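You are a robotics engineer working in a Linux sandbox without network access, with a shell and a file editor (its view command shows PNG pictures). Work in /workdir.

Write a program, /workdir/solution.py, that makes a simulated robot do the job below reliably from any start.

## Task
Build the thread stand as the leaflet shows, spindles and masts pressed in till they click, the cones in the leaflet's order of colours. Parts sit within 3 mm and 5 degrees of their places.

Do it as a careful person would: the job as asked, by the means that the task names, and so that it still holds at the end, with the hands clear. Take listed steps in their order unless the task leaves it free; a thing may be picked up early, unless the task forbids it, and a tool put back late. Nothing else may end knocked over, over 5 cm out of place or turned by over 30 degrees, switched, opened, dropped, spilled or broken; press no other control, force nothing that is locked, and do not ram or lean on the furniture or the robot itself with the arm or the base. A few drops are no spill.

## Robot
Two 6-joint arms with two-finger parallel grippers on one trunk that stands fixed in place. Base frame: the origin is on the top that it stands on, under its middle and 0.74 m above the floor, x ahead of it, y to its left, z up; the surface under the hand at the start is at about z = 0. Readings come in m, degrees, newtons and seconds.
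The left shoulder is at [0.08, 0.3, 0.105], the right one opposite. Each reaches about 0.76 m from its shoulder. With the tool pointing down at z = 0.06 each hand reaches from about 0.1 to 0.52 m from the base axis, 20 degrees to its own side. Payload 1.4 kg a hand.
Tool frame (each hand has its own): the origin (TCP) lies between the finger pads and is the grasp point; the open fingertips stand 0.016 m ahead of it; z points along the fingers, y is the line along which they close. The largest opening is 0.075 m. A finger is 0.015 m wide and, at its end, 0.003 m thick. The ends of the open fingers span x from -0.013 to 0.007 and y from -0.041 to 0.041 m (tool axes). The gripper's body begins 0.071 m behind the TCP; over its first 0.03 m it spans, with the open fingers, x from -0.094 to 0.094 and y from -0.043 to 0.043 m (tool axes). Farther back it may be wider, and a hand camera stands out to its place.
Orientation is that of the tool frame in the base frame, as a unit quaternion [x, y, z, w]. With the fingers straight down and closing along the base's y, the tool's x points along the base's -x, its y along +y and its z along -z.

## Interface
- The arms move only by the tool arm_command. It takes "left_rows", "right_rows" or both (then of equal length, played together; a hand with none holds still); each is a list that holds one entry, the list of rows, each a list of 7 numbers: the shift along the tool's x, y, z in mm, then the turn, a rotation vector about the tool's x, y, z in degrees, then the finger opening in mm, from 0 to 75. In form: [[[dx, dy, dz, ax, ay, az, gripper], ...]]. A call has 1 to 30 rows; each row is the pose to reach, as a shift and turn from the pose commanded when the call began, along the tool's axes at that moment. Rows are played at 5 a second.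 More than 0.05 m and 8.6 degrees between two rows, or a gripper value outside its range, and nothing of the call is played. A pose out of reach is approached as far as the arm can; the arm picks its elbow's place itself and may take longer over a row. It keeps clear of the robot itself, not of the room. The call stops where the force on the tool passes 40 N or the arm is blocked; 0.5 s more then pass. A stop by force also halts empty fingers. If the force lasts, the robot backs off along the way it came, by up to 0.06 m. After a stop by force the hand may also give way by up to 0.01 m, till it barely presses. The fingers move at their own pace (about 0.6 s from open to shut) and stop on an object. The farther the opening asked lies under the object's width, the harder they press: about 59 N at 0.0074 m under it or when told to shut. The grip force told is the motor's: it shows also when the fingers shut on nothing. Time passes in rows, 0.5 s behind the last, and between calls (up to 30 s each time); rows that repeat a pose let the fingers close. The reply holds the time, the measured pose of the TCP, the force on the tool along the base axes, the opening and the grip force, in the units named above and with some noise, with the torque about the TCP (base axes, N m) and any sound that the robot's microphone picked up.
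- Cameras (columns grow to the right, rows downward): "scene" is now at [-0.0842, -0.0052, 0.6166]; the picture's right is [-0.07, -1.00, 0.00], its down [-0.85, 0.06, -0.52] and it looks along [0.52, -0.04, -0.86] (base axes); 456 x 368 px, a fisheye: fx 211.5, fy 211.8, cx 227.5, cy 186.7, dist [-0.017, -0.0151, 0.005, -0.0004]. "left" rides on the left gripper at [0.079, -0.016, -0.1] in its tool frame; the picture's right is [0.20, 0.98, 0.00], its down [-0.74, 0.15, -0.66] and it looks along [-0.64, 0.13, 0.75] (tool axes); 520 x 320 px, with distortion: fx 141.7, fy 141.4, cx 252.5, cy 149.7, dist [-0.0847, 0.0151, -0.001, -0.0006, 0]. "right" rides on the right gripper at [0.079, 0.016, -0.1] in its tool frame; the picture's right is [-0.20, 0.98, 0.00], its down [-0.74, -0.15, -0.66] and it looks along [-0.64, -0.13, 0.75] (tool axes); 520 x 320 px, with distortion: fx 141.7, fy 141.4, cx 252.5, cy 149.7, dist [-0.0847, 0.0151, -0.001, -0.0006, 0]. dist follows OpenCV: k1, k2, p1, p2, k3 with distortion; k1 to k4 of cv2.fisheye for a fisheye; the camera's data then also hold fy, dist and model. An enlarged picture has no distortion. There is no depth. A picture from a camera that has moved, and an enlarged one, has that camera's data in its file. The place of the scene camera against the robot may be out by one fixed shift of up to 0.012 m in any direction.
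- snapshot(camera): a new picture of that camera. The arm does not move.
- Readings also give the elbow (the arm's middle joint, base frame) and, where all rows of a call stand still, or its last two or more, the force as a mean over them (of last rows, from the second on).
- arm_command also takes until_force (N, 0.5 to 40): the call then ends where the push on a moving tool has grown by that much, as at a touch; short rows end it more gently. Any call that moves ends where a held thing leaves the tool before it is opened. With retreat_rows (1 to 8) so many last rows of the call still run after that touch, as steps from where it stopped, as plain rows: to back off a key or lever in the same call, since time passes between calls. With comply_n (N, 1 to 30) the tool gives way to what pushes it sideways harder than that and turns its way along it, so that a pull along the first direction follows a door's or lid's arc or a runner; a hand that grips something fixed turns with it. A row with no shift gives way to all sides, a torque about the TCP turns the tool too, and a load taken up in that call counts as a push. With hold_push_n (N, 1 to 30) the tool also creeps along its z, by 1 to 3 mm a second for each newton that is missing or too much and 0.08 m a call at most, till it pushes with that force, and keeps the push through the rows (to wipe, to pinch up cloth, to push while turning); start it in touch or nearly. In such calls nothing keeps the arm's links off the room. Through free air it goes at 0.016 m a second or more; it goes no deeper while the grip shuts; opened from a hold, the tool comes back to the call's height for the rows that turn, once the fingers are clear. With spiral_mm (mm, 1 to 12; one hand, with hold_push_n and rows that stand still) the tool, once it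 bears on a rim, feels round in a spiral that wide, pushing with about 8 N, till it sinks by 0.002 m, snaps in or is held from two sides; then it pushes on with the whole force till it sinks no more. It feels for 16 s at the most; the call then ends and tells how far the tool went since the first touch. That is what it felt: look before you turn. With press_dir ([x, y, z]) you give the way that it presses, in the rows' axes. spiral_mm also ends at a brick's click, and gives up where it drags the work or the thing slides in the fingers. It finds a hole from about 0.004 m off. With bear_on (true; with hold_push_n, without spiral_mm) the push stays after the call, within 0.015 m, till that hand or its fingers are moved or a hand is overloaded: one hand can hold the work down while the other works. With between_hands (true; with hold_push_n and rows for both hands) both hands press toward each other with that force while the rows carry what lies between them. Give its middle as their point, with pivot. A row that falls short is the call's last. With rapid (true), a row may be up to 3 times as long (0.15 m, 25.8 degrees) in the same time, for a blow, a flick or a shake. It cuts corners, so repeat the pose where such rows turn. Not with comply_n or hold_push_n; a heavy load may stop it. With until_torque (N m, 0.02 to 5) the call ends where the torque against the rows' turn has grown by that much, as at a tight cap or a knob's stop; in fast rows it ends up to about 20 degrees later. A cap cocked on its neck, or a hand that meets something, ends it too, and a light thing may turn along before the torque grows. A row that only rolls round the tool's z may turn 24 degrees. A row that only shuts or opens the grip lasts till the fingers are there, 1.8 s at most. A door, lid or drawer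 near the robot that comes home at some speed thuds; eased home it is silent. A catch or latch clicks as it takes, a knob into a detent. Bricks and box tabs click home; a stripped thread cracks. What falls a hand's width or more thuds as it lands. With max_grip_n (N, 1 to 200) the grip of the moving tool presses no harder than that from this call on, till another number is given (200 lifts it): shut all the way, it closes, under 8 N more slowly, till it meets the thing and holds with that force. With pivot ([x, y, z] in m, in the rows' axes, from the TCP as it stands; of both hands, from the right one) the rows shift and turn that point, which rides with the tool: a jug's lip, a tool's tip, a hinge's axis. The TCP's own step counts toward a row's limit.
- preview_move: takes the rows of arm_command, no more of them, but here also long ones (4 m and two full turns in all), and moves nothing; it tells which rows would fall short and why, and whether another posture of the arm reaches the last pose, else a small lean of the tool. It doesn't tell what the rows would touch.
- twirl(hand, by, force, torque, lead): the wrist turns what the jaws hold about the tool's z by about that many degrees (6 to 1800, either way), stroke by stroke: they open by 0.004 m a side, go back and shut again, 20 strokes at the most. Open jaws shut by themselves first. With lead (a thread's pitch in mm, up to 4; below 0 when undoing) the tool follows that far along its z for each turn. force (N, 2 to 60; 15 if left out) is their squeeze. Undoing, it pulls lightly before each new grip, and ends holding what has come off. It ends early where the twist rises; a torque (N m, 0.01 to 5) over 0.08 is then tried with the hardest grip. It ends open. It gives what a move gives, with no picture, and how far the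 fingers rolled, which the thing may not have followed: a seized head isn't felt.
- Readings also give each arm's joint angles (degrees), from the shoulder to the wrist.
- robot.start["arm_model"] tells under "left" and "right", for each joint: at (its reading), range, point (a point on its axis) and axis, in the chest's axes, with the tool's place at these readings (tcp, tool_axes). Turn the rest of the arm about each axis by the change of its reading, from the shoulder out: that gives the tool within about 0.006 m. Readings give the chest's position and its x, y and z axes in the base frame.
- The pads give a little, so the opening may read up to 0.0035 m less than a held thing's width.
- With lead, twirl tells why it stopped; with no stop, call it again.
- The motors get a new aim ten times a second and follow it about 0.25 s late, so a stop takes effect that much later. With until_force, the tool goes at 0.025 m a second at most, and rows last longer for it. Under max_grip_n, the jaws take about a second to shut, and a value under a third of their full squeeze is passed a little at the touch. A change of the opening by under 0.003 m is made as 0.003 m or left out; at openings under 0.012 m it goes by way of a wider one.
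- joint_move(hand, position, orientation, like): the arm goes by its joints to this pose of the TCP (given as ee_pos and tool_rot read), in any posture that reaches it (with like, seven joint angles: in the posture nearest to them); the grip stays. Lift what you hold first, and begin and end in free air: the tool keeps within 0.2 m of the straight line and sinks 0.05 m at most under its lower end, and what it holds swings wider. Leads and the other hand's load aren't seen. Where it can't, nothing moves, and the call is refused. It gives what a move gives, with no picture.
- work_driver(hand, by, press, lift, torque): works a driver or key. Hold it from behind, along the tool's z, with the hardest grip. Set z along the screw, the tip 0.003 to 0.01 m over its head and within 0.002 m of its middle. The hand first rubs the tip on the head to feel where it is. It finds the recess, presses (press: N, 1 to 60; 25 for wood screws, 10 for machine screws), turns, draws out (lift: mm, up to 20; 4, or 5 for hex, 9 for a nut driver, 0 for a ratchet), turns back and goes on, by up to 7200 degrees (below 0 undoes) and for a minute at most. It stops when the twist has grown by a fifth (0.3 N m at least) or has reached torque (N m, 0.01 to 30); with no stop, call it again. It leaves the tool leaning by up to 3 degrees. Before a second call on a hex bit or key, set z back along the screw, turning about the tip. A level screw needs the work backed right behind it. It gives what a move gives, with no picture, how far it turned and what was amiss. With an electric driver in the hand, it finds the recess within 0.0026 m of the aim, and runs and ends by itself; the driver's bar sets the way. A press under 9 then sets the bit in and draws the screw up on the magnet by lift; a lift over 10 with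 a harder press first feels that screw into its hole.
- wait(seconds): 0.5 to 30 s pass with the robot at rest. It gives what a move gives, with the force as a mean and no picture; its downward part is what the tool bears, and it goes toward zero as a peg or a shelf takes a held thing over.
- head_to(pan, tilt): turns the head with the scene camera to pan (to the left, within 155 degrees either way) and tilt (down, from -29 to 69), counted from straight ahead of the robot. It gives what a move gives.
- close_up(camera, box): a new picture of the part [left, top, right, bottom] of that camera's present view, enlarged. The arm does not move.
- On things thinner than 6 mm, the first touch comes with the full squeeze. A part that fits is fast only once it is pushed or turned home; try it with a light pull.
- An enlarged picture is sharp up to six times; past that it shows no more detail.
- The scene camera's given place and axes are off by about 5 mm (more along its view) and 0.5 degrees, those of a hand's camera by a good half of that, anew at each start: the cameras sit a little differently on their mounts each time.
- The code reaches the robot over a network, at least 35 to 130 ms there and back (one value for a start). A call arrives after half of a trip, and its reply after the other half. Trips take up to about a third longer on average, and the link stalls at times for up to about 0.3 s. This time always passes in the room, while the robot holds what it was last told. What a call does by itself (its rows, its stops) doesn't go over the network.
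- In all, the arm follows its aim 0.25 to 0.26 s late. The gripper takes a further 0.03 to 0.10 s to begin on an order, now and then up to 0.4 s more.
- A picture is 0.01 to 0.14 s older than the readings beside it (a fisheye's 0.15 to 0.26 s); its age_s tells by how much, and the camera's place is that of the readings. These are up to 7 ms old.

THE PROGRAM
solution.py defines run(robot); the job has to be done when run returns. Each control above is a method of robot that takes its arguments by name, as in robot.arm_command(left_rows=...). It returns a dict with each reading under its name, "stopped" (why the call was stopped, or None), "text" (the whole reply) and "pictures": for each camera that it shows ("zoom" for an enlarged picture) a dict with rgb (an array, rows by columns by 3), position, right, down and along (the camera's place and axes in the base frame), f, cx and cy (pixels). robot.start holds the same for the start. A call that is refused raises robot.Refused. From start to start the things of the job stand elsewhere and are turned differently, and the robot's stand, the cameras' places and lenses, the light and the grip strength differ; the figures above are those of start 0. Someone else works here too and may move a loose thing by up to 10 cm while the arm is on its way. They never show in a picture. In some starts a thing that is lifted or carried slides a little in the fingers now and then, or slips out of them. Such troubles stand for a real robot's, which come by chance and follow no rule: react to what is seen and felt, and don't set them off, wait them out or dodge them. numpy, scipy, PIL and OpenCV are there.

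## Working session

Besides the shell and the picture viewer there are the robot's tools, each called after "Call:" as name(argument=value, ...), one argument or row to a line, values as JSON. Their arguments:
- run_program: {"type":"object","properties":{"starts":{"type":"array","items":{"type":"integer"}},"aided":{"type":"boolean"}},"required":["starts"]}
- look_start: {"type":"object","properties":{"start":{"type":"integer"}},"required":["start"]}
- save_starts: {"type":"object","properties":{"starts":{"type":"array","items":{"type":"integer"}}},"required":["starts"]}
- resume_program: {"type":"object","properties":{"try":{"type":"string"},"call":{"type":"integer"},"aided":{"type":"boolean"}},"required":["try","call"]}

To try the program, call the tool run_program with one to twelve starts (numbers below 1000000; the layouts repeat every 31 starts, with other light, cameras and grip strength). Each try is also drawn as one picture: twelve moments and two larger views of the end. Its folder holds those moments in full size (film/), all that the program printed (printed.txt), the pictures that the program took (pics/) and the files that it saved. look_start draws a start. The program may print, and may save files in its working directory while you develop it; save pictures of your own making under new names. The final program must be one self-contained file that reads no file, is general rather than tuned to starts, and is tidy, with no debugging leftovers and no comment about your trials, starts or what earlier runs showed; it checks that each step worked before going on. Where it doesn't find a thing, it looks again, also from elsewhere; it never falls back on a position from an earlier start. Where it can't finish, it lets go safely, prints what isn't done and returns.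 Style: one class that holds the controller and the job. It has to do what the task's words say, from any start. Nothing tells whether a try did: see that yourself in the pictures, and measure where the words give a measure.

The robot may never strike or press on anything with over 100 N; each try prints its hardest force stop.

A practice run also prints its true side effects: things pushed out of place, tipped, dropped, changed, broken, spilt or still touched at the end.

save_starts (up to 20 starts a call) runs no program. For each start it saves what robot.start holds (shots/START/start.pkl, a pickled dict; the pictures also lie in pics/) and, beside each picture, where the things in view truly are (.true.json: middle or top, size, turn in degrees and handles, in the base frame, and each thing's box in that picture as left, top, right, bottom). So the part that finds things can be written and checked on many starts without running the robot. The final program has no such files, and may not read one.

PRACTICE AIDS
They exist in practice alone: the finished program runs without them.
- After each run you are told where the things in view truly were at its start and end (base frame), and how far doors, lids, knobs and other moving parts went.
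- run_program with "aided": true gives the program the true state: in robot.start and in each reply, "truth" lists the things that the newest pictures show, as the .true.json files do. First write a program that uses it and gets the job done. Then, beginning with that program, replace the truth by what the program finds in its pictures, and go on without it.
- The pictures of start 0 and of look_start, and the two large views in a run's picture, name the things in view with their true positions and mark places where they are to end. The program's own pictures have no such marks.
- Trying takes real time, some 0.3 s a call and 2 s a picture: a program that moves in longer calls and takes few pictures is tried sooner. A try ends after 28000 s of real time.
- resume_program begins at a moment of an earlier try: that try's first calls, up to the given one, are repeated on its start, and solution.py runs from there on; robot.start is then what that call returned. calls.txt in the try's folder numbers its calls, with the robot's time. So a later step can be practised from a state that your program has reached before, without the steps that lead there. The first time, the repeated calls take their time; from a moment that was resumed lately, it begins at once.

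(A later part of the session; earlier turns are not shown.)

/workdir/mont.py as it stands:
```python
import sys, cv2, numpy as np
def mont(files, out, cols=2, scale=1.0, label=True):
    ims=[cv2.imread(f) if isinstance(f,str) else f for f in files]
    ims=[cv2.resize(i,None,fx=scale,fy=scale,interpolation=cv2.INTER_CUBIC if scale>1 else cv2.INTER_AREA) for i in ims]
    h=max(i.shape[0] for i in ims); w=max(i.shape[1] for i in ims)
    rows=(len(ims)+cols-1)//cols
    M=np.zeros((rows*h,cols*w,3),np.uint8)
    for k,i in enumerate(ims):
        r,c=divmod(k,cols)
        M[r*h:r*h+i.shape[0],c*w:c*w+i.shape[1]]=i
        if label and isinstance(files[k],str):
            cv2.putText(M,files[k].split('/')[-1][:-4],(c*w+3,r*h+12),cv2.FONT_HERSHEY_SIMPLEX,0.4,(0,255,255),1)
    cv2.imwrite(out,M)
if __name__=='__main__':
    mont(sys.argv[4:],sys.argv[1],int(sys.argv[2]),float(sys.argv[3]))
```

```bash
cd /workdir; head -c 3500 runs/003_start10/printed.txt; ls runs/003_start10/pics
```

```text
/workdir/runs/003_start10 ['.link', 'solution.py', 'printed.txt', 'pics']
## head real 0.53 cpu 0.26 []
clock: 1.2
left_ee_pos: [0.3961, 0.2949, 0.1123]
left_tool_rot: [-0.001, 1.0, -0.004, -0.01]
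left_force: [-0.4, 0.1, 0.5]
left_moment: [0.0, 0.0, -0.01]
left_gripper_width: 0.0751
left_grip_force: 0.0
left_joint angles: [0.6, 25.2, 0.0, 76.8, 79.1, 89.5, 0.6]
left_elbow: [0.1931, 0.299, 0.344]
right_ee_pos: [0.2166, -0.5063, 0.1178]
right_tool_rot: [0.001, 1.0, 0.004, -0.002]
right_force: [-1.5, -0.4, 0.6]
right_moment: [0.03, -0.04, 0.02]
right_gripper_width: 0.0751
right_grip_force: 0.1
right_joint angles: [-45.9, 3.9, 0.0, 102.3, 74.3, 89.8, -45.8]
right_elbow: [0.086, -0.327, 0.368]
chest position: [-0.0001, -0.0001, 0.1049]
chest axes: [[1.0, 0.0, 0.0], [0.0, 1.0, 0.0], [0.0, 0.0, 1.0]]
head pan, tilt: [-10.0, 55.0]
## up real 0.61 cpu 0.26 []
clock: 2.7
left_ee_pos: [0.3961, 0.2947, 0.1123]
left_tool_rot: [-0.001, 1.0, -0.004, -0.01]
left_force: [-0.4, 0.1, 0.2]
left_moment: [0.02, 0.01, -0.04]
left_gripper_width: 0.0751
left_grip_force: 0.1
left_joint angles: [0.6, 25.2, 0.0, 76.8, 79.1, 89.5, 0.6]
left_elbow: [0.1931, 0.299, 0.344]
right_ee_pos: [0.2164, -0.5052, 0.1767]
right_tool_rot: [0.001, 1.0, 0.001, 0.001]
right_force: [-1.3, 1.6, -0.7]
right_moment: [0.0, 0.0, -0.01]
right_gripper_width: 0.0751
right_grip_force: 0.2
right_joint angles: [-45.8, 4.2, 0.0, 88.4, 87.4, 89.8, -45.7]
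right_elbow: [0.088, -0.3279, 0.368]
right hand out of reach, approached as far as the arm can: row 4 (row 4: joint 4 at its end (1 is at the shoulder); short by 0.021 m and 0.0 degrees)
right joints allow a turn about the tool's z of: [170.0, -70.0]
chest position: [-0.0001, -0.0001, 0.1049]
chest axes: [[1.0, 0.0, 0.0], [0.0, 1.0, 0.0], [0.0, 0.0, 1.0]]
head pan, tilt: [-10.0, 55.0]
## wait real 0.63 cpu 0.26 []
clock: 4.3
left_ee_pos: [0.3961, 0.2948, 0.1123]
left_tool_rot: [-0.001, 1.0, -0.004, -0.01]
left_force: [-0.3, -1.0, 0.4]
left_mean force: [0.0, -0.04, -0.08]
left_moment: [0.01, -0.03, 0.03]
left_gripper_width: 0.0751
left_grip_force: 0.0
left_joint angles: [0.6, 25.2, 0.0, 76.8, 79.1, 89.5, 0.6]
left_elbow: [0.1931, 0.299, 0.344]
right_ee_pos: [0.2164, -0.5052, 0.1767]
right_tool_rot: [0.001, 1.0, 0.001, 0.001]
right_force: [-1.0, 1.6, -0.6]
right_mean force: [-0.83, 1.04, -1.05]
right_moment: [0.0, -0.01, -0.03]
right_gripper_width: 0.0751
right_grip_force: 0.2
right_joint angles: [-45.8, 4.2, 0.0, 88.4, 87.4, 89.8, -45.7]
right_elbow: [0.088, -0.3279, 0.368]
chest position: [-0.0001, -0.0001, 0.1049]
chest axes: [[1.0, 0.0, 0.0], [0.0, 1.0, 0.0], [0.0, 0.0, 1.0]]
head pan, tilt: [-10.0, 55.0]
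Traceback (most recent call last):
  File "solution.py", line 11, in run
    t0=time.time(); r=robot.joint_move(hand='right',position=[0.36,-0.12,0.2],orientation=[0,1,0,0]); show('joint',r,t0)
                      ~~~~~~~~~~~~~~~~^^^^^^^^^^^^^^^^^^^^^^^^^^^^^^^^^^^^^^^^^^^^^^^^^^^^^^^^^^^^^^
Refused: it found no way there; nothing moved
000_left.json
000_left.png
000_right.json
000_right.png
000_scene.json
000_scene.png
```

```bash
cd /workdir; cat > t2.py <<'EOF'
import pickle,numpy as np
from scipy.spatial.transform import Rotation as Rot
np.set_printoptions(precision=4,suppress=True)
for s in [0,1,11,14]:
  st=pickle.load(open(f'shots/{s}/start.pkl','rb'))
  for h in ['left','right']:
    m=st['arm_model'][h]
    P=np.array(m['point']);A=np.array(m['axis']);t=np.array(m['tcp']);R=np.array(m['tool_axes']).T
    # undo joints from outermost
    q0=np.array([0,0,0,90,90,90,0])
    for j in range(7):
        if j==2: continue
        r=Rot.from_rotvec(A[j]/np.linalg.norm(A[j])*np.radians(q0[j]-m['at'][j]))
        for k in range(j+1,7):
            P[k]=r.apply(P[k]-P[j])+P[j];A[k]=r.apply(A[k])
        t=r.apply(t-P[j])+P[j];R=r.as_matrix()@R
    print(s,h,P.tolist() if 0 else np.round(P,4).tolist(),np.round(t,4));print(np.round(A,2).tolist(),np.round(R,3).tolist())
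  for c in ['left','right']:
    p=st['pictures'][c];R=Rot.from_quat(st[c+'_tool_rot']).as_matrix()
    print(c,R.T@(p['position']-st[c+'_ee_pos']),R.T@p['right'],R.T@p['down'],R.T@p['along'],{k:v for k,v in p.items() if k in('f','fy','cx','cy','dist','model')},p['rgb'].shape)
  p=st['pictures']['scene'];print({k:v for k,v in p.items() if k in('f','fy','cx','cy','dist','model')},p['rgb'].shape)
EOF
python3 t2.py
```

```text
0 left [[0.06, 0.3, -0.0409], [0.08, 0.3, -0.0], [0.08, 0.3, -0.0], [0.08, 0.3, 0.2641], [0.325, 0.2999, 0.3241], [0.3645, 0.3, 0.2501], [0.3249, 0.3, 0.2148]] [0.281  0.3    0.0837]
[[0.0, 0.0, -1.0], [0.0, 1.0, 0.0], [0.0, 0.0, 0.0], [0.0, 1.0, -0.0], [0.0, 1.0, -0.0], [1.0, -0.0, 0.0], [-0.0, 0.0, 1.0]] [[-1.0, 0.0, 0.0], [0.0, 1.0, -0.0], [-0.0, -0.0, -1.0]]
0 right [[0.06, -0.3, -0.0409], [0.08, -0.2999, 0.0], [0.08, -0.2999, 0.0], [0.08, -0.2999, 0.264], [0.325, -0.3, 0.3241], [0.3644, -0.3, 0.25], [0.325, -0.3, 0.2148]] [ 0.281  -0.3     0.0838]
[[0.0, 0.0, 1.0], [-0.0, 1.0, 0.0], [0.0, 0.0, 0.0], [-0.0, 1.0, 0.0], [-0.0, 1.0, 0.0], [-1.0, 0.0, -0.0], [0.0, -0.0, -1.0]] [[-1.0, -0.0, 0.0], [-0.0, 1.0, -0.0], [-0.0, -0.0, -1.0]]
left [ 0.0793 -0.0166 -0.1008] [ 0.2033  0.9791 -0.0015] [-0.7393  0.1526 -0.6558] [-0.6419  0.1345  0.7549] {'f': 141.7, 'cx': 252.5, 'cy': 149.7, 'fy': 141.4, 'dist': array([-0.0847,  0.0151, -0.001 , -0.0006,  0.    ]), 'model': 'radial'} (320, 520, 3)
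right [ 0.0785  0.0162 -0.1002] [-0.2011  0.9796  0.0007] [-0.7391 -0.1513 -0.6564] [-0.6429 -0.1326  0.7544] {'f': 141.7, 'cx': 252.5, 'cy': 149.7, 'fy': 141.4, 'dist': array([-0.0847,  0.0151, -0.001 , -0.0006,  0.    ]), 'model': 'radial'} (320, 520, 3)
{'f': 211.5, 'cx': 227.5, 'cy': 186.7, 'fy': 211.8, 'dist': array([-0.017 , -0.0151,  0.005 , -0.0004]), 'model': 'fisheye'} (368, 456, 3)
1 left [[0.06, 0.3, -0.0409], [0.08, 0.3, -0.0], [0.08, 0.3, -0.0], [0.08, 0.3, 0.2641], [0.325, 0.2999, 0.3241], [0.3645, 0.3, 0.25], [0.325, 0.3, 0.2147]] [0.281  0.3    0.0837]
[[0.0, 0.0, -1.0], [-0.0, 1.0, 0.0], [0.0, 0.0, 0.0], [-0.0, 1.0, 0.0], [-0.0, 1.0, -0.0], [1.0, 0.0, 0.0], [-0.0, -0.0, 1.0]] [[-1.0, -0.0, 0.0], [-0.0, 1.0, 0.0], [-0.0, 0.0, -1.0]]
1 right [[0.06, -0.3, -0.0409], [0.08, -0.2999, 0.0], [0.08, -0.2999, 0.0], [0.08, -0.3, 0.264], [0.325, -0.3, 0.3241], [0.3645, -0.3, 0.25], [0.325, -0.3, 0.2147]] [ 0.281  -0.3     0.0837]
[[0.0, 0.0, 1.0], [-0.0, 1.0, 0.0], [0.0, 0.0, 0.0], [-0.0, 1.0, -0.0], [-0.0, 1.0, -0.0], [-1.0, 0.0, 0.0], [-0.0, 0.0, -1.0]] [[-1.0, 0.0, -0.0], [0.0, 1.0, 0.0], [0.0, -0.0, -1.0]]
left [ 0.0793 -0.0167 -0.1004] [ 0.2016  0.9794 -0.0009] [-0.7388  0.1514 -0.6567] [-0.643   0.1331  0.7541] {'f': 141.7, 'cx': 252.5, 'cy': 149.7, 'fy': 141.4, 'dist': array([-0.0847,  0.0151, -0.001 , -0.0006,  0.    ]), 'model': 'radial'} (320, 520, 3)
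right [ 0.0784  0.0165 -0.1003] [-0.2036  0.9792  0.0006] [-0.7391 -0.1533 -0.6558] [-0.6421 -0.1339  0.755 ] {'f': 141.7, 'cx': 252.5, 'cy': 149.7, 'fy': 141.4, 'dist': array([-0.0847,  0.0151, -0.001 , -0.0006,  0.    ]), 'model': 'radial'} (320, 520, 3)
{'f': 211.5, 'cx': 227.5, 'cy': 186.7, 'fy': 211.8, 'dist': array([-0.017 , -0.0151,  0.005 , -0.0004]), 'model': 'fisheye'} (368, 456, 3)
11 left [[0.06, 0.3, -0.0409], [0.08, 0.3, 0.0], [0.08, 0.3, 0.0], [0.08, 0.3, 0.2641], [0.325, 0.3, 0.3241], [0.3645, 0.3, 0.25], [0.325, 0.3, 0.2148]] [0.281  0.3    0.0837]
[[0.0, 0.0, -1.0], [-0.0, 1.0, 0.0], [0.0, 0.0, 0.0], [-0.0, 1.0, 0.0], [-0.0, 1.0, 0.0], [1.0, 0.0, 0.0], [-0.0, -0.0, 1.0]] [[-1.0, 0.0, 0.0], [0.0, 1.0, 0.0], [-0.0, 0.0, -1.0]]
11 right [[0.06, -0.3, -0.0409], [0.08, -0.3, 0.0], [0.08, -0.3, 0.0], [0.08, -0.3, 0.264], [0.325, -0.3, 0.324], [0.3645, -0.3, 0.2501], [0.325, -0.3, 0.2148]] [ 0.281  -0.3     0.0837]
[[0.0, 0.0, 1.0], [0.0, 1.0, 0.0], [0.0, 0.0, 0.0], [0.0, 1.0, -0.0], [0.0, 1.0, -0.0], [-1.0, 0.0, 0.0], [-0.0, 0.0, -1.0]] [[-1.0, -0.0, -0.0], [-0.0, 1.0, 0.0], [0.0, -0.0, -1.0]]
left [ 0.0784 -0.0169 -0.1006] [ 0.2023  0.9793 -0.0029] [-0.7385  0.1507 -0.6572] [-0.6432  0.1351  0.7536] {'f': 141.7, 'cx': 252.5, 'cy': 149.7, 'fy': 141.4, 'dist': array([-0.0847,  0.0151, -0.001 , -0.0006,  0.    ]), 'model': 'radial'} (320, 520, 3)
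right [ 0.0786  0.0165 -0.1003] [-0.2016  0.9794 -0.0023] [-0.7384 -0.1536 -0.6567] [-0.6435 -0.1307  0.7542] {'f': 141.7, 'cx': 252.5, 'cy': 149.7, 'fy': 141.4, 'dist': array([-0.0847,  0.0151, -0.001 , -0.0006,  0.    ]), 'model': 'radial'} (320, 520, 3)
{'f': 211.5, 'cx': 227.5, 'cy': 186.7, 'fy': 211.8, 'dist': array([-0.017 , -0.0151,  0.005 , -0.0004]), 'model': 'fisheye'} (368, 456, 3)
14 left [[0.06, 0.3, -0.0409], [0.08, 0.3, 0.0], [0.08, 0.3, 0.0], [0.08, 0.2999, 0.2641], [0.325, 0.3, 0.324], [0.3645, 0.3, 0.25], [0.325, 0.3, 0.2147]] [0.281  0.3    0.0837]
[[0.0, 0.0, -1.0], [0.0, 1.0, 0.0], [0.0, 0.0, 0.0], [0.0, 1.0, -0.0], [0.0, 1.0, 0.0], [1.0, -0.0, -0.0], [0.0, -0.0, 1.0]] [[-1.0, -0.0, -0.0], [-0.0, 1.0, 0.0], [0.0, 0.0, -1.0]]
14 right [[0.06, -0.3, -0.0409], [0.08, -0.3, 0.0], [0.08, -0.3, 0.0], [0.08, -0.3, 0.2641], [0.325, -0.2999, 0.3241], [0.3645, -0.3001, 0.2501], [0.325, -0.3, 0.2147]] [ 0.281  -0.3     0.0837]
[[0.0, 0.0, 1.0], [0.0, 1.0, 0.0], [0.0, 0.0, 0.0], [0.0, 1.0, 0.0], [0.0, 1.0, 0.0], [-1.0, 0.0, 0.0], [0.0, -0.0, -1.0]] [[-1.0, 0.0, 0.0], [0.0, 1.0, -0.0], [0.0, -0.0, -1.0]]
left [ 0.0789 -0.0158 -0.1005] [ 0.2043  0.9789 -0.0011] [-0.7385  0.1534 -0.6566] [-0.6427  0.135   0.7543] {'f': 141.7, 'cx': 252.5, 'cy': 149.7, 'fy': 141.4, 'dist': array([-0.0847,  0.0151, -0.001 , -0.0006,  0.    ]), 'model': 'radial'} (320, 520, 3)
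right [ 0.0787  0.016  -0.1005] [-0.2009  0.9796 -0.0003] [-0.739  -0.1518 -0.6563] [-0.6431 -0.1315  0.7544] {'f': 141.7, 'cx': 252.5, 'cy': 149.7, 'fy': 141.4, 'dist': array([-0.0847,  0.0151, -0.001 , -0.0006,  0.    ]), 'model': 'radial'} (320, 520, 3)
{'f': 211.5, 'cx': 227.5, 'cy': 186.7, 'fy': 211.8, 'dist': array([-0.017 , -0.0151,  0.005 , -0.0004]), 'model': 'fisheye'} (368, 456, 3)
```

```bash
cd /workdir; mkdir -p src; cat > src/10_kin.py <<'EOF'
import numpy as np
import cv2
from scipy.spatial.transform import Rotation as Rot
from scipy.optimize import least_squares
from scipy import ndimage

UP = np.array([0.0, 0.0, 1.0])
SIDE = {'left': 1.0, 'right': -1.0}


def unit(v):
    v = np.asarray(v, float)
    return v / (np.linalg.norm(v) + 1e-12)


def turn(axis, degrees):
    return Rot.from_rotvec(unit(axis) * np.radians(degrees)).as_matrix()


def rotvec(R):
    return Rot.from_matrix(R).as_rotvec()


def from_rotvec(v):
    return Rot.from_rotvec(v).as_matrix()


def angle_between(a, b):
    return np.degrees(np.arccos(np.clip(unit(a) @ unit(b), -1, 1)))


def swing(a, b):
    """The smallest rotation that takes direction a to direction b."""
    return turn(np.cross(a, b), angle_between(a, b))


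def heading(v):
    return np.degrees(np.arctan2(v[1], v[0]))


def wrap(degrees, period=360.0):
    return (degrees + period / 2) % period - period / 2


def pose(p, R=None):
    T = np.eye(4)
    T[:3, 3] = p
    if R is not None:
        T[:3, :3] = R
    return T


def inverse(T):
    return pose(-T[:3, :3].T @ T[:3, 3], T[:3, :3].T)


def apply(T, p):
    return np.asarray(p, float) @ T[:3, :3].T + T[:3, 3]


def shifted(T, d):
    return pose(T[:3, 3] + d, T[:3, :3])


def blend(A, B, t):
    R = A[:3, :3] @ from_rotvec(t * rotvec(A[:3, :3].T @ B[:3, :3]))
    return pose((1 - t) * A[:3, 3] + t * B[:3, 3], R)


def gap(A, B):
    """Distance (m) and angle (degrees) between two poses."""
    return (np.linalg.norm(A[:3, 3] - B[:3, 3]),
            np.degrees(np.linalg.norm(rotvec(A[:3, :3].T @ B[:3, :3]))))


def tool_axes(yaw, tilt):
    """Fingers lean `tilt` degrees from straight down toward the heading `yaw`; they close level."""
    return turn(UP, yaw) @ turn([0, 1, 0], -tilt) @ np.diag([-1.0, 1.0, -1.0])


# ---------------------------------------------------------------- arm geometry

UPPER_ARM, FOREARM, FOREARM_BEND = 0.264, float(np.hypot(0.245, 0.06)), float(np.arctan2(0.06, 0.245))
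WRIST_LINK, WRIST_TO_TCP = 0.074, np.array([0.044, 0.0, 0.1663])
JOINT_LOW = np.array([-148.0, -88.0, 2.0, -88.0, -88.0, -118.0])
JOINT_HIGH = np.array([148.0, 118.0, 175.0, 88.0, 88.0, 118.0])


def arm_foot(hand):
    return np.array([0.06, 0.3 * SIDE[hand], 0.105])


def joints_for(hand, T):
    """Joint angles (degrees: base, shoulder, elbow, pitch, yaw, roll) for a tool pose, or None."""
    R = T[:3, :3]
    w = T[:3, 3] - R @ WRIST_TO_TCP - arm_foot(hand)
    base = np.arctan2(w[1], w[0])
    c, s = np.cos(base), np.sin(base)
    L = np.array([[c, s, 0], [-s, c, 0], [0, 0, 1]]) @ R
    yaw = np.arcsin(np.clip(L[1, 2], -1, 1))
    pitch = np.arctan2(L[0, 2], L[2, 2]) % (2 * np.pi)
    x0 = np.array([np.cos(pitch), 0, -np.sin(pitch)])
    roll = np.arctan2(-L[:, 1] @ x0, L[:, 0] @ x0)
    r = np.hypot(w[0], w[1]) - 0.02 - WRIST_LINK * np.sin(pitch)
    z = w[2] - WRIST_LINK * np.cos(pitch)
    k = (r * r + z * z - UPPER_ARM ** 2 - FOREARM ** 2) / (2 * UPPER_ARM * FOREARM)
    if abs(k) >= 1:
        return None
    bend = np.arccos(k)
    shoulder = np.arctan2(r, z) - np.arctan2(FOREARM * np.sin(bend), UPPER_ARM + FOREARM * np.cos(bend))
    elbow = bend + FOREARM_BEND
    return np.degrees([base, shoulder, elbow, pitch - shoulder - elbow, yaw, roll])


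def arm_chain(hand, q):
    """Tool pose, and a point on and the direction of each joint's axis."""
    R = turn(UP, q[0])
    points, axes = [arm_foot(hand)], [UP]
    p = points[0] + R @ [0.02, 0, 0]
    for angle, link in ((q[1], [0, 0, UPPER_ARM]), (q[2], [-0.06, 0, 0.245]), (q[3], [0, 0, WRIST_LINK])):
        points.append(p)
        axes.append(R[:, 1])
        R = R @ turn([0, 1, 0], angle)
        p = p + R @ link
    points += [p, p]
    axes.append(-R[:, 0])
    R = R @ turn([-1, 0, 0], q[4])
    axes.append(R[:, 2])
    R = R @ turn(UP, q[5])
    return pose(p + R @ WRIST_TO_TCP, R), np.array(points), np.array(axes)


def reach_margin(hand, T):
    """Degrees that the nearest joint has left at this pose; below 0 when out of reach."""
    q = joints_for(hand, T)
    if q is None:
        return -90.0
    stretch = (q[2] - np.degrees(FOREARM_BEND) - 12.0) / 2
    return float(min((q - JOINT_LOW).min(), (JOINT_HIGH - q).min(), stretch))
EOF
cat > t3.py <<'EOF'
exec(open('src/10_kin.py').read())
import pickle
np.set_printoptions(precision=3,suppress=True,linewidth=200)
for s in [0,14]:
  st=pickle.load(open(f'shots/{s}/start.pkl','rb'))
  for h in ['left','right']:
    T=pose(st[h+'_ee_pos'],Rot.from_quat(st[h+'_tool_rot']).as_matrix())
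    q=joints_for(h,T);print(q,st[h+'_joint angles'],gap(arm_chain(h,q)[0],T))
T=pose([0.3,0,0.1],tool_axes(20,30)@turn([1,2,3],25));q=joints_for('right',T);print(q,gap(arm_chain('right',q)[0],T))
for z in [0.02,0.05,0.1,0.15,0.2,0.25,0.3]:
    o=[]
    for t in [-45,-30,-15,0,15,30,45,60,75,90]:
        rs=[r for r in np.arange(0.0,0.9,0.005) if reach_margin('right',pose([0.06+r,-0.3,z],tool_axes(0,t)))>3]
        o.append(f"{t}:{min(rs):.2f}-{max(rs):.2f}" if rs else f"{t}:none")
    print(z,'  '.join(o))
EOF
python3 t3.py
```

```text
[-0.531 25.186 75.043 80.338 -0.579 -0.642] [0.6, 25.3, 0.0, 75.0, 80.4, 89.4, 0.6] (np.float64(7.120419535176613e-13), np.float64(1.8057900824684957e-10))
[-47.014   3.608 102.324  74.475   0.067 -46.9  ] [-47.0, 3.5, 0.0, 102.5, 74.4, 90.0, -46.9] (np.float64(8.737357332445713e-13), np.float64(1.803648141582586e-10))
[-0.475 25.271 76.488 78.925 -0.465 -0.587] [0.5, 25.3, 0.0, 76.5, 78.9, 89.6, 0.6] (np.float64(7.249995766582443e-13), np.float64(1.8071819048248106e-10))
[-55.556  20.892  79.55   77.71    0.258 -55.322] [-55.5, 20.9, 0.0, 79.6, 77.7, 89.7, -55.4] (np.float64(8.423604704183087e-13), np.float64(1.779044778871377e-10))
[ 51.344  20.149  85.519  62.968 -11.698  51.435] (np.float64(8.961257619746292e-13), np.float64(1.5823456361530443e-10))
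0.02 -45:0.00-0.19  -30:0.00-0.28  -15:0.00-0.37  0:0.00-0.46  15:0.01-0.52  30:0.06-0.59  45:0.14-0.66  60:0.28-0.71  75:0.34-0.75  90:0.52-0.77
0.05 -45:0.00-0.14  -30:0.00-0.24  -15:0.00-0.35  0:0.01-0.44  15:0.03-0.51  30:0.05-0.58  45:0.12-0.65  60:0.18-0.70  75:0.33-0.74  90:0.48-0.77
0.1 -45:none  -30:none  -15:0.07-0.27  0:0.05-0.40  15:0.04-0.49  30:0.05-0.56  45:0.09-0.62  60:0.16-0.69  75:0.22-0.74  90:0.35-0.77
0.15 -45:none  -30:none  -15:none  0:0.14-0.32  15:0.09-0.46  30:0.07-0.53  45:0.09-0.60  60:0.12-0.67  75:0.20-0.72  90:0.30-0.76
0.2 -45:none  -30:none  -15:none  0:none  15:0.15-0.39  30:0.10-0.49  45:0.09-0.57  60:0.12-0.65  75:0.16-0.70  90:0.23-0.75
0.25 -45:none  -30:none  -15:none  0:none  15:none  30:0.15-0.45  45:0.09-0.53  60:0.12-0.61  75:0.15-0.69  90:0.19-0.73
0.3 -45:none  -30:none  -15:none  0:none  15:none  30:none  45:0.13-0.48  60:0.12-0.57  75:0.15-0.65  90:0.17-0.71
```

```bash
cd /workdir; cat > exp.py <<'EOF'
import time
np.set_printoptions(precision=2,suppress=True,linewidth=200)
class X:
    def __init__(s,robot):
        s.robot=robot; s.r=robot.start
        s.cmd={h:s.read(h) for h in SIDE}; s.grip={h:75 for h in SIDE}
    def read(s,h): return pose(s.r[h+'_ee_pos'],Rot.from_quat(s.r[h+'_tool_rot']).as_matrix())
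    def row(s,h,T):
        D=inverse(s.cmd[h])@T
        return [*(D[:3,3]*1000).tolist(),*np.degrees(rotvec(D[:3,:3])).tolist(),s.grip[h]]
    def go(s,h,T,step=0.04,hold=0,tag='',**k):
        d,a=gap(s.cmd[h],T); n=max(1,int(np.ceil(max(d/step,a/7))))
        rows=[s.row(h,blend(s.cmd[h],T,(i+1)/n)) for i in range(n)]
        rows+=[rows[-1]]*hold
        t0=time.time()
        s.r=s.robot.arm_command(**{h+'_rows':[rows]},**k); s.cmd[h]=T
        s.show(h,tag+' %.1fs'%(time.time()-t0))
    def show(s,h,tag=''):
        M=s.read(h);T=s.cmd[h]
        print(tag,s.r['clock'],'pos',M[:3,3]*1000,'err',(M[:3,3]-T[:3,3])*1000,np.degrees(rotvec(M[:3,:3]@T[:3,:3].T)),'dq',joints_for(h,M)-joints_for(h,T),'F',s.r[h+'_force'],s.r['stopped'])
        ex=[l for l in s.r['text'].split('\n') if not l.startswith(('left_','right_','chest','head','clock','right joints','left joints'))]
        if ex: print('   ',ex)
EOF
cat > main.py <<'EOF'
def run(robot):
    x=X(robot)
    robot.head_to(pan=-10,tilt=55)
    h='right'
    x.go(h,pose([0.21,-0.5,0.26],tool_axes(-30,35)))
    x.go(h,pose([0.3,-0.15,0.26],tool_axes(30,35)))
    T=pose([0.34,-0.12,0.13],tool_axes(33,35))
    x.go(h,T)
    x.r=robot.wait(seconds=1);x.show(h,'wait')
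    x.r=robot.wait(seconds=3);x.show(h,'wait')
    t0=time.time()
    robot.snapshot(camera='right');print(time.time()-t0)
    robot.snapshot(camera='scene');print(time.time()-t0)
    robot.close_up(camera='scene',box=[190,90,310,210]);print(time.time()-t0)
    robot.close_up(camera='right',box=[150,0,370,220]);print(time.time()-t0)
    robot.close_up(camera='right',box=[220,40,300,120]);print(time.time()-t0)
    for d,n in [([1,0,0],6),([-1,0,0],8),([0,1,0],6),([0,-1,0],8),([0,0,-1],6),([0,0,1],8)]:
        for k in range(n):
            x.go(h,shifted(x.cmd[h],np.array(d)*0.001),tag=str(d))
    x.grip[h]=0;x.go(h,x.cmd[h])
    robot.snapshot(camera='right')
    robot.close_up(camera='right',box=[150,100,370,320])
    x.go('left',pose([0.38,0.28,0.26],tool_axes(-20,45)))
    x.go('left',pose([0.36,0.1,0.26],tool_axes(-70,35)))
    robot.snapshot(camera='left')
    robot.close_up(camera='left',box=[150,0,400,250])
    robot.snapshot(camera='scene')
    x.grip[h]=75;x.go(h,pose([0.34,-0.1,0.18],tool_axes(0,20)))
    robot.close_up(camera='left',box=[150,0,400,250])
    robot.close_up(camera='scene',box=[120,50,320,250])
EOF
cat src/10_kin.py exp.py main.py > solution.py
```

```text
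(no output)
```

Call:
run_program(
  starts=[10],
  aided=true,
)

```text
start 10: the program ran to its end; ended at 58 s after 64 calls; force stops 0; side effects: none; picture: runs/004_start10/film.png
truly, at the start (base frame, m): stand base middle [0.358, -0.1, 0.018], turned -90.0 degrees; cone holder middle [0.48, 0.046, 0.031], turned 0.0 degrees; machine cone middle [0.128, 0.161, 0.019], turned 90.0 degrees; cone holder middle [0.47, -0.216, 0.031], turned 34.0 degrees; machine cone middle [0.423, 0.222, 0.054], turned -117.0 degrees; cone holder middle [0.478, -0.066, 0.031], turned -17.0 degrees; machine cone middle [0.226, 0.132, 0.054], turned 166.0 degrees; cone holder middle [0.445, -0.416, 0.031], turned 179.0 degrees; machine cone middle [0.335, 0.135, 0.054], turned 150.0 degrees; cone holder middle [0.57, -0.373, 0.031], turned 95.0 degrees; machine cone middle [0.501, 0.166, 0.054], turned -113.0 degrees; guide bar middle [0.245, -0.1, 0.024], turned -90.0 degrees; spindle middle [0.244, -0.35, 0.071], turned 0.0 degrees; spindle middle [0.286, -0.35, 0.071], turned 0.0 degrees; spindle middle [0.328, -0.35, 0.071], turned 0.0 degrees; spindle middle [0.37, -0.35, 0.071], turned 0.0 degrees
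truly, at the end (base frame, m): stand base middle [0.358, -0.1, 0.018], turned -90.0 degrees; cone holder middle [0.48, 0.046, 0.031], turned 0.0 degrees; machine cone middle [0.128, 0.161, 0.019], turned 90.0 degrees; cone holder middle [0.47, -0.216, 0.031], turned 34.0 degrees; machine cone middle [0.423, 0.222, 0.054], turned -117.0 degrees; cone holder middle [0.478, -0.066, 0.031], turned -17.0 degrees; machine cone middle [0.226, 0.132, 0.054], turned 166.0 degrees; cone holder middle [0.445, -0.416, 0.031], turned 179.0 degrees; machine cone middle [0.335, 0.135, 0.054], turned 150.0 degrees; cone holder middle [0.57, -0.373, 0.031], turned 95.0 degrees; machine cone middle [0.501, 0.166, 0.054], turned -113.0 degrees; guide bar middle [0.245, -0.1, 0.024], turned -90.0 degrees; spindle middle [0.244, -0.35, 0.071], turned 0.0 degrees; spindle middle [0.286, -0.35, 0.071], turned 0.0 degrees; spindle middle [0.328, -0.35, 0.071], turned 0.0 degrees; spindle middle [0.37, -0.35, 0.071], turned 0.0 degrees
0.2 0.6] [-0.21  0.14 -0.42] dq [ 0.1   0.36 -0.53  0.41 -0.38  0.36] F [1.6, 0.9, 0.5] None
[0, 0, -1] 0.6s 39.6 pos [ 338.6 -121.9  127. ] err [0.6 0.1 0. ] [-0.24  0.25 -0.41] dq [ 0.08  0.41 -0.48  0.41 -0.34  0.36] F [1.6, 1.0, 1.5] None
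[0, 0, -1] 0.4s 40.5 pos [ 338.4 -122.1  125.8] err [ 0.4 -0.1 -0.2] [-0.24  0.25 -0.41] dq [ 0.07  0.35 -0.38  0.37 -0.33  0.35] F [1.7, 1.5, 2.0] None
[0, 0, -1] 0.4s 41.3 pos [ 337.8 -122.   124.7] err [-0.2  0.  -0.3] [-0.28  0.24 -0.3 ] dq [ 0.15  0.26 -0.29  0.38 -0.34  0.31] F [1.3, 0.5, 1.2] None
[0, 0, -1] 0.5s 42.4 pos [ 337.8 -121.4  123.9] err [-0.2  0.6 -0.1] [-0.21  0.14 -0.42] dq [ 0.28  0.23 -0.27  0.27 -0.48  0.51] F [0.9, 0.7, 0.4] None
[0, 0, 1] 0.4s 43.2 pos [ 338.4 -122.   124.8] err [ 0.4  0.  -0.2] [-0.15  0.05 -0.53] dq [ 0.13  0.18 -0.15  0.09 -0.46  0.48] F [1.1, 0.7, 0.5] None
[0, 0, 1] 0.5s 44.1 pos [ 338.2 -121.7  124.8] err [ 0.2  0.3 -1.2] [-0.21  0.14 -0.42] dq [ 0.18  0.29 -0.06  0.01 -0.43  0.43] F [0.4, 1.3, 0.5] None
[0, 0, 1] 0.6s 45.0 pos [ 338.6 -122.2  124.8] err [ 0.6 -0.2 -2.2] [-0.21  0.14 -0.42] dq [ 0.05  0.32  0.14 -0.22 -0.35  0.32] F [0.6, 0.5, 0.4] None
[0, 0, 1] 0.5s 45.8 pos [ 338.4 -121.9  124.8] err [ 0.4  0.1 -3.2] [-0.21  0.14 -0.42] dq [ 0.12  0.33  0.36 -0.45 -0.39  0.38] F [-0.5, 0.4, -1.2] None
[0, 0, 1] 0.5s 46.7 pos [ 338.3 -122.2  124.7] err [ 0.3 -0.2 -4.3] [-0.21  0.14 -0.42] dq [ 0.08  0.29  0.64 -0.7  -0.37  0.35] F [0.4, 1.2, -1.0] None
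[0, 0, 1] 0.4s 47.6 pos [ 337.1 -122.1  125. ] err [-0.9 -0.1 -5. ] [-0.31  0.34 -0.29] dq [ 0.19  0.27  0.73 -0.55 -0.34  0.35] F [-1.1, -0.4, -2.7] None
[0, 0, 1] 0.4s 48.4 pos [ 337.  -123.1  125.1] err [-1.  -1.1 -5.9] [-0.31  0.34 -0.29] dq [ 0.03  0.14  1.04 -0.73 -0.24  0.22] F [-0.4, -0.4, -1.4] None
[0, 0, 1] 0.4s 49.2 pos [ 337.6 -122.6  126.6] err [-0.4 -0.6 -5.4] [-0.31  0.34 -0.29] dq [ 0.05  0.3   0.8  -0.64 -0.25  0.23] F [0.3, 0.4, -0.9] None
 0.8s 50.5 pos [ 337.5 -122.4  126.9] err [-0.5 -0.4 -5.1] [-0.31  0.23 -0.2 ] dq [ 0.11  0.22  0.83 -0.69 -0.29  0.17] F [-0.2, 0.0, -2.1] None
 1.1s 53.0 pos [380.6 280.5 259.3] err [ 0.6  0.5 -0.7] [0.26 0.57 0.36] dq [-0.18  0.54 -0.56  0.53  0.57 -0.22] F [-0.8, 0.2, -0.3] None
 1.1s 55.3 pos [360.6 104.2 258.6] err [ 0.6  4.2 -1.4] [ 0.23 -0.23  0.85] dq [ 0.46 -0.76  1.24 -0.67  0.45 -0.22] F [-3.1, 1.6, -3.0] None
 0.9s 57.6 pos [ 338.  -100.8  180.9] err [-2.  -0.8  0.9] [ 0.68 -0.04  0.12] dq [-0.18 -0.87  0.86 -0.45  0.58 -0.14] F [-2.4, -2.0, -2.0] None
```

```bash
cd /workdir; d=$(ls -d runs/* | tail -1); cat $d/printed.txt; ls $d/pics; python3 mont.py view/a.png 3 1.2 $d/pics/00[1-9]*.png $d/pics/01*.png
```

```text
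 1.0s 3.3 pos [ 209.2 -498.4  255.2] err [-0.8  1.6 -4.8] [0.79 1.14 0.75] dq [ 0.33  0.45  0.35  0.65 -0.29 -0.69] F [-0.1, 1.1, -1.8] None
 1.3s 5.9 pos [ 297.7 -150.1  259.6] err [-2.3 -0.1 -0.4] [-0.18  0.29 -0.39] dq [ 0.4  -0.1   0.01  0.45 -0.45  0.65] F [-1.5, -1.7, -2.8] None
 1.0s 7.4 pos [ 340.1 -120.2  136.3] err [ 0.1 -0.2  6.3] [ 0.36 -0.67 -0.68] dq [ 0.14 -0.7  -0.54  0.48 -0.52  0.63] F [-0.1, -0.1, 1.9] None
wait 9.0 pos [ 340.1 -120.3  136.2] err [ 0.1 -0.3  6.2] [ 0.36 -0.67 -0.68] dq [ 0.12 -0.71 -0.5   0.46 -0.51  0.62] F [-0.6, 0.5, 1.2] None
wait 12.7 pos [ 339.9 -120.4  135.9] err [-0.1 -0.4  5.9] [ 0.36 -0.67 -0.68] dq [ 0.12 -0.76 -0.4   0.4  -0.51  0.62] F [-0.3, 1.0, 2.3] None
0.6305983066558838
1.0691776275634766
1.5265791416168213
1.9341785907745361
2.3703441619873047
[1, 0, 0] 0.4s 14.3 pos [ 340.4 -120.7  134.7] err [-0.6 -0.7  4.7] [ 0.33 -0.56 -0.67] dq [ 0.11 -0.79 -0.14  0.28 -0.47  0.62] F [0.0, 0.8, -0.1] None
[1, 0, 0] 0.4s 15.2 pos [ 340.6 -120.6  133.2] err [-1.4 -0.6  3.2] [ 0.02 -0.39 -0.64] dq [ 0.31 -0.65 -0.04  0.35 -0.71  0.66] F [-1.1, -0.5, -0.5] None
[1, 0, 0] 0.4s 16.0 pos [ 340.6 -120.7  133.2] err [-2.4 -0.7  3.2] [ 0.02 -0.39 -0.64] dq [ 0.4  -0.85  0.13  0.38 -0.76  0.74] F [0.2, -0.5, 0.8] None
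[1, 0, 0] 0.4s 16.9 pos [ 341.6 -120.7  130.5] err [-2.4 -0.7  0.5] [-0.25  0.02 -0.56] dq [ 0.39 -0.41  0.17  0.39 -0.71  0.66] F [-0.4, -0.6, -0.9] None
[1, 0, 0] 0.4s 17.7 pos [ 341.9 -120.8  130.2] err [-3.1 -0.8  0.2] [-0.29  0.12 -0.55] dq [ 0.42 -0.46  0.25  0.47 -0.7   0.7 ] F [-0.9, -0.6, -0.7] None
[1, 0, 0] 0.4s 18.5 pos [ 342.7 -121.5  129.2] err [-3.3 -1.5 -0.8] [-0.24  0.25 -0.41] dq [ 0.23 -0.5   0.47  0.36 -0.42  0.48] F [-1.4, 0.2, -1.3] None
[-1, 0, 0] 0.6s 19.4 pos [ 342.5 -121.2  129.3] err [-2.5 -1.2 -0.7] [-0.29  0.12 -0.55] dq [ 0.29 -0.39  0.39  0.25 -0.62  0.59] F [-0.9, -0.2, -0.4] None
[-1, 0, 0] 0.4s 20.2 pos [ 342.5 -121.2  129.5] err [-1.5 -1.2 -0.5] [-0.29  0.12 -0.55] dq [ 0.18 -0.2   0.18  0.27 -0.56  0.5 ] F [0.0, -0.3, -0.1] None
[-1, 0, 0] 0.4s 21.1 pos [ 342.5 -121.2  129.5] err [-0.5 -1.2 -0.5] [-0.29  0.12 -0.55] dq [ 0.07 -0.02  0.02  0.25 -0.5   0.41] F [-0.5, -0.2, -0.8] None
[-1, 0, 0] 0.4s 21.9 pos [ 342.4 -121.1  129.6] err [ 0.4 -1.1 -0.4] [-0.29  0.12 -0.55] dq [-0.02  0.16 -0.15  0.24 -0.45  0.34] F [-0.3, 1.0, 0.2] None
[-1, 0, 0] 0.4s 22.7 pos [ 342.1 -120.4  129.7] err [ 1.1 -0.4 -0.3] [-0.32  0.11 -0.45] dq [ 0.02  0.38 -0.36  0.25 -0.44  0.27] F [1.2, 2.1, 1.3] None
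[-1, 0, 0] 0.4s 23.6 pos [ 341.8 -120.3  129.9] err [ 1.8 -0.3 -0.1] [-0.25  0.13 -0.31] dq [-0.11  0.51 -0.5   0.24 -0.23  0.09] F [2.0, 1.4, 1.2] None
[-1, 0, 0] 0.6s 24.4 pos [ 341.7 -120.2  129.9] err [ 2.7 -0.2 -0.1] [-0.25  0.13 -0.31] dq [-0.19  0.69 -0.65  0.21 -0.18  0.02] F [1.9, 0.6, -0.4] None
[-1, 0, 0] 0.4s 25.3 pos [ 340.2 -120.5  130.1] err [ 2.2 -0.5  0.1] [-0.21 -0.   -0.29] dq [-0.17  0.44 -0.43  0.1  -0.21 -0.  ] F [1.7, 0.3, 0.1] None
[0, 1, 0] 0.4s 26.1 pos [ 340.  -120.2  130. ] err [ 2.  -1.2  0. ] [-0.24 -0.01 -0.18] dq [-0.28  0.33 -0.32  0.11 -0.12 -0.19] F [2.3, 1.1, -0.3] None
[0, 1, 0] 0.4s 26.9 pos [ 339.3 -119.3  130. ] err [ 1.3 -1.3  0. ] [-0.17  0.01 -0.05] dq [-0.29  0.17 -0.18  0.11  0.03 -0.27] F [0.5, -0.1, 0.3] None
[0, 1, 0] 0.4s 27.8 pos [ 338.1 -117.6  130. ] err [ 0.1 -0.6  0. ] [-0.09 -0.    0.12] dq [-0.1  -0.02 -0.    0.06  0.07 -0.22] F [1.3, 0.2, 0.8] None
[0, 1, 0] 0.4s 28.6 pos [ 338.1 -117.6  130. ] err [ 0.1 -1.6  0. ] [-0.09 -0.    0.12] dq [-0.27 -0.14  0.1   0.08  0.17 -0.37] F [0.9, 0.0, 0.1] None
[0, 1, 0] 0.6s 29.5 pos [ 337.3 -116.3  130.2] err [-0.7 -1.3  0.2] [-0.04  0.12  0.27] dq [-0.22 -0.19  0.06  0.25  0.31 -0.38] F [0.5, 0.3, 1.2] None
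[0, 1, 0] 0.4s 30.3 pos [ 336.7 -115.5  129.9] err [-1.3 -1.5 -0.1] [-0.04  0.12  0.27] dq [-0.18 -0.32  0.24  0.2   0.29 -0.36] F [-0.6, -0.3, 0.0] None
[0, -1, 0] 0.4s 31.2 pos [ 336.9 -115.8  130. ] err [-1.1 -0.8  0. ] [-0.04  0.12  0.27] dq [-0.09 -0.2   0.11  0.21  0.23 -0.28] F [0.2, -0.4, 0.6] None
[0, -1, 0] 0.4s 32.0 pos [ 337.4 -116.4  130. ] err [-0.6 -0.4  0. ] [-0.01  0.13  0.16] dq [-0.07 -0.06  0.01  0.17  0.19 -0.16] F [0.3, 1.3, 0.5] None
[0, -1, 0] 0.4s 32.9 pos [ 337.6 -116.8  130.2] err [-0.4  0.2  0.2] [0.01 0.17 0.03] dq [ 0.01  0.06 -0.16  0.23  0.1   0.05] F [-0.2, 0.8, -0.6] None
[0, -1, 0] 0.4s 33.7 pos [ 337.6 -116.9  130.1] err [-0.4  1.1  0.1] [0.01 0.17 0.03] dq [ 0.17  0.18 -0.23  0.19  0.01  0.18] F [-0.5, 0.9, 0.2] None
[0, -1, 0] 0.6s 34.6 pos [ 338.  -117.6  130. ] err [0.  1.4 0. ] [ 0.04  0.18 -0.08] dq [ 0.18  0.28 -0.29  0.14 -0.03  0.29] F [-0.4, 0.7, -0.5] None
[0, -1, 0] 0.4s 35.4 pos [ 339.2 -119.   130.1] err [1.2 1.  0.1] [-0.1   0.03 -0.26] dq [ 0.14  0.41 -0.39  0.06 -0.28  0.28] F [0.8, 1.8, 0.7] None
[0, -1, 0] 0.5s 36.2 pos [ 339.4 -119.5  130.1] err [1.4 1.5 0.1] [-0.1   0.03 -0.26] dq [ 0.2   0.5  -0.47  0.05 -0.32  0.34] F [1.8, 2.0, 1.2] None
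[0, -1, 0] 0.4s 37.1 pos [ 339.5 -121.3  129.6] err [ 1.5  0.7 -0.4] [-0.21  0.14 -0.42] dq [ 0.11  0.57 -0.48  0.14 -0.38  0.37] F [1.8, 0.3, 0.6] None
[0, 0, -1] 0.4s 37.9 pos [ 338.8 -121.8  128.6] err [ 0.8  0.2 -0.4] [-0.21  0.14 -0.42] dq [ 0.1   0.38 -0.32  0.18 -0.38  0.36] F [1.4, 1.9, 1.4] None
[0, 0, -1] 0.4s 38.8 pos [ 338.8 -121.8  128.6] err [0.8 0.2 0.6] [-0.21  0.14 -0.42] dq [ 0.1   0.36 -0.53  0.41 -0.38  0.36] F [1.6, 0.9, 0.5] None
[0, 0, -1] 0.6s 39.6 pos [ 338.6 -121.9  127. ] err [0.6 0.1 0. ] [-0.24  0.25 -0.41] dq [ 0.08  0.41 -0.48  0.41 -0.34  0.36] F [1.6, 1.0, 1.5] None
[0, 0, -1] 0.4s 40.5 pos [ 338.4 -122.1  125.8] err [ 0.4 -0.1 -0.2] [-0.24  0.25 -0.41] dq [ 0.07  0.35 -0.38  0.37 -0.33  0.35] F [1.7, 1.5, 2.0] None
[0, 0, -1] 0.4s 41.3 pos [ 337.8 -122.   124.7] err [-0.2  0.  -0.3] [-0.28  0.24 -0.3 ] dq [ 0.15  0.26 -0.29  0.38 -0.34  0.31] F [1.3, 0.5, 1.2] None
[0, 0, -1] 0.5s 42.4 pos [ 337.8 -121.4  123.9] err [-0.2  0.6 -0.1] [-0.21  0.14 -0.42] dq [ 0.28  0.23 -0.27  0.27 -0.48  0.51] F [0.9, 0.7, 0.4] None
[0, 0, 1] 0.4s 43.2 pos [ 338.4 -122.   124.8] err [ 0.4  0.  -0.2] [-0.15  0.05 -0.53] dq [ 0.13  0.18 -0.15  0.09 -0.46  0.48] F [1.1, 0.7, 0.5] None
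[0, 0, 1] 0.5s 44.1 pos [ 338.2 -121.7  124.8] err [ 0.2  0.3 -1.2] [-0.21  0.14 -0.42] dq [ 0.18  0.29 -0.06  0.01 -0.43  0.43] F [0.4, 1.3, 0.5] None
[0, 0, 1] 0.6s 45.0 pos [ 338.6 -122.2  124.8] err [ 0.6 -0.2 -2.2] [-0.21  0.14 -0.42] dq [ 0.05  0.32  0.14 -0.22 -0.35  0.32] F [0.6, 0.5, 0.4] None
[0, 0, 1] 0.5s 45.8 pos [ 338.4 -121.9  124.8] err [ 0.4  0.1 -3.2] [-0.21  0.14 -0.42] dq [ 0.12  0.33  0.36 -0.45 -0.39  0.38] F [-0.5, 0.4, -1.2] None
[0, 0, 1] 0.5s 46.7 pos [ 338.3 -122.2  124.7] err [ 0.3 -0.2 -4.3] [-0.21  0.14 -0.42] dq [ 0.08  0.29  0.64 -0.7  -0.37  0.35] F [0.4, 1.2, -1.0] None
[0, 0, 1] 0.4s 47.6 pos [ 337.1 -122.1  125. ] err [-0.9 -0.1 -5. ] [-0.31  0.34 -0.29] dq [ 0.19  0.27  0.73 -0.55 -0.34  0.35] F [-1.1, -0.4, -2.7] None
[0, 0, 1] 0.4s 48.4 pos [ 337.  -123.1  125.1] err [-1.  -1.1 -5.9] [-0.31  0.34 -0.29] dq [ 0.03  0.14  1.04 -0.73 -0.24  0.22] F [-0.4, -0.4, -1.4] None
[0, 0, 1] 0.4s 49.2 pos [ 337.6 -122.6  126.6] err [-0.4 -0.6 -5.4] [-0.31  0.34 -0.29] dq [ 0.05  0.3   0.8  -0.64 -0.25  0.23] F [0.3, 0.4, -0.9] None
 0.8s 50.5 pos [ 337.5 -122.4  126.9] err [-0.5 -0.4 -5.1] [-0.31  0.23 -0.2 ] dq [ 0.11  0.22  0.83 -0.69 -0.29  0.17] F [-0.2, 0.0, -2.1] None
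 1.1s 53.0 pos [380.6 280.5 259.3] err [ 0.6  0.5 -0.7] [0.26 0.57 0.36] dq [-0.18  0.54 -0.56  0.53  0.57 -0.22] F [-0.8, 0.2, -0.3] None
 1.1s 55.3 pos [360.6 104.2 258.6] err [ 0.6  4.2 -1.4] [ 0.23 -0.23  0.85] dq [ 0.46 -0.76  1.24 -0.67  0.45 -0.22] F [-3.1, 1.6, -3.0] None
 0.9s 57.6 pos [ 338.  -100.8  180.9] err [-2.  -0.8  0.9] [ 0.68 -0.04  0.12] dq [-0.18 -0.87  0.86 -0.45  0.58 -0.14] F [-2.4, -2.0, -2.0] None
000_left.json
000_left.png
000_right.json
000_right.png
000_scene.json
000_scene.png
009_right.json
009_right.png
010_scene.json
010_scene.png
011_zoom.json
011_zoom.png
012_zoom.json
012_zoom.png
013_zoom.json
013_zoom.png
064_right.json
064_right.png
065_zoom.json
065_zoom.png
069_left.json
069_left.png
070_zoom.json
070_zoom.png
071_scene.json
071_scene.png
073_zoom.json
073_zoom.png
074_zoom.json
074_zoom.png
```

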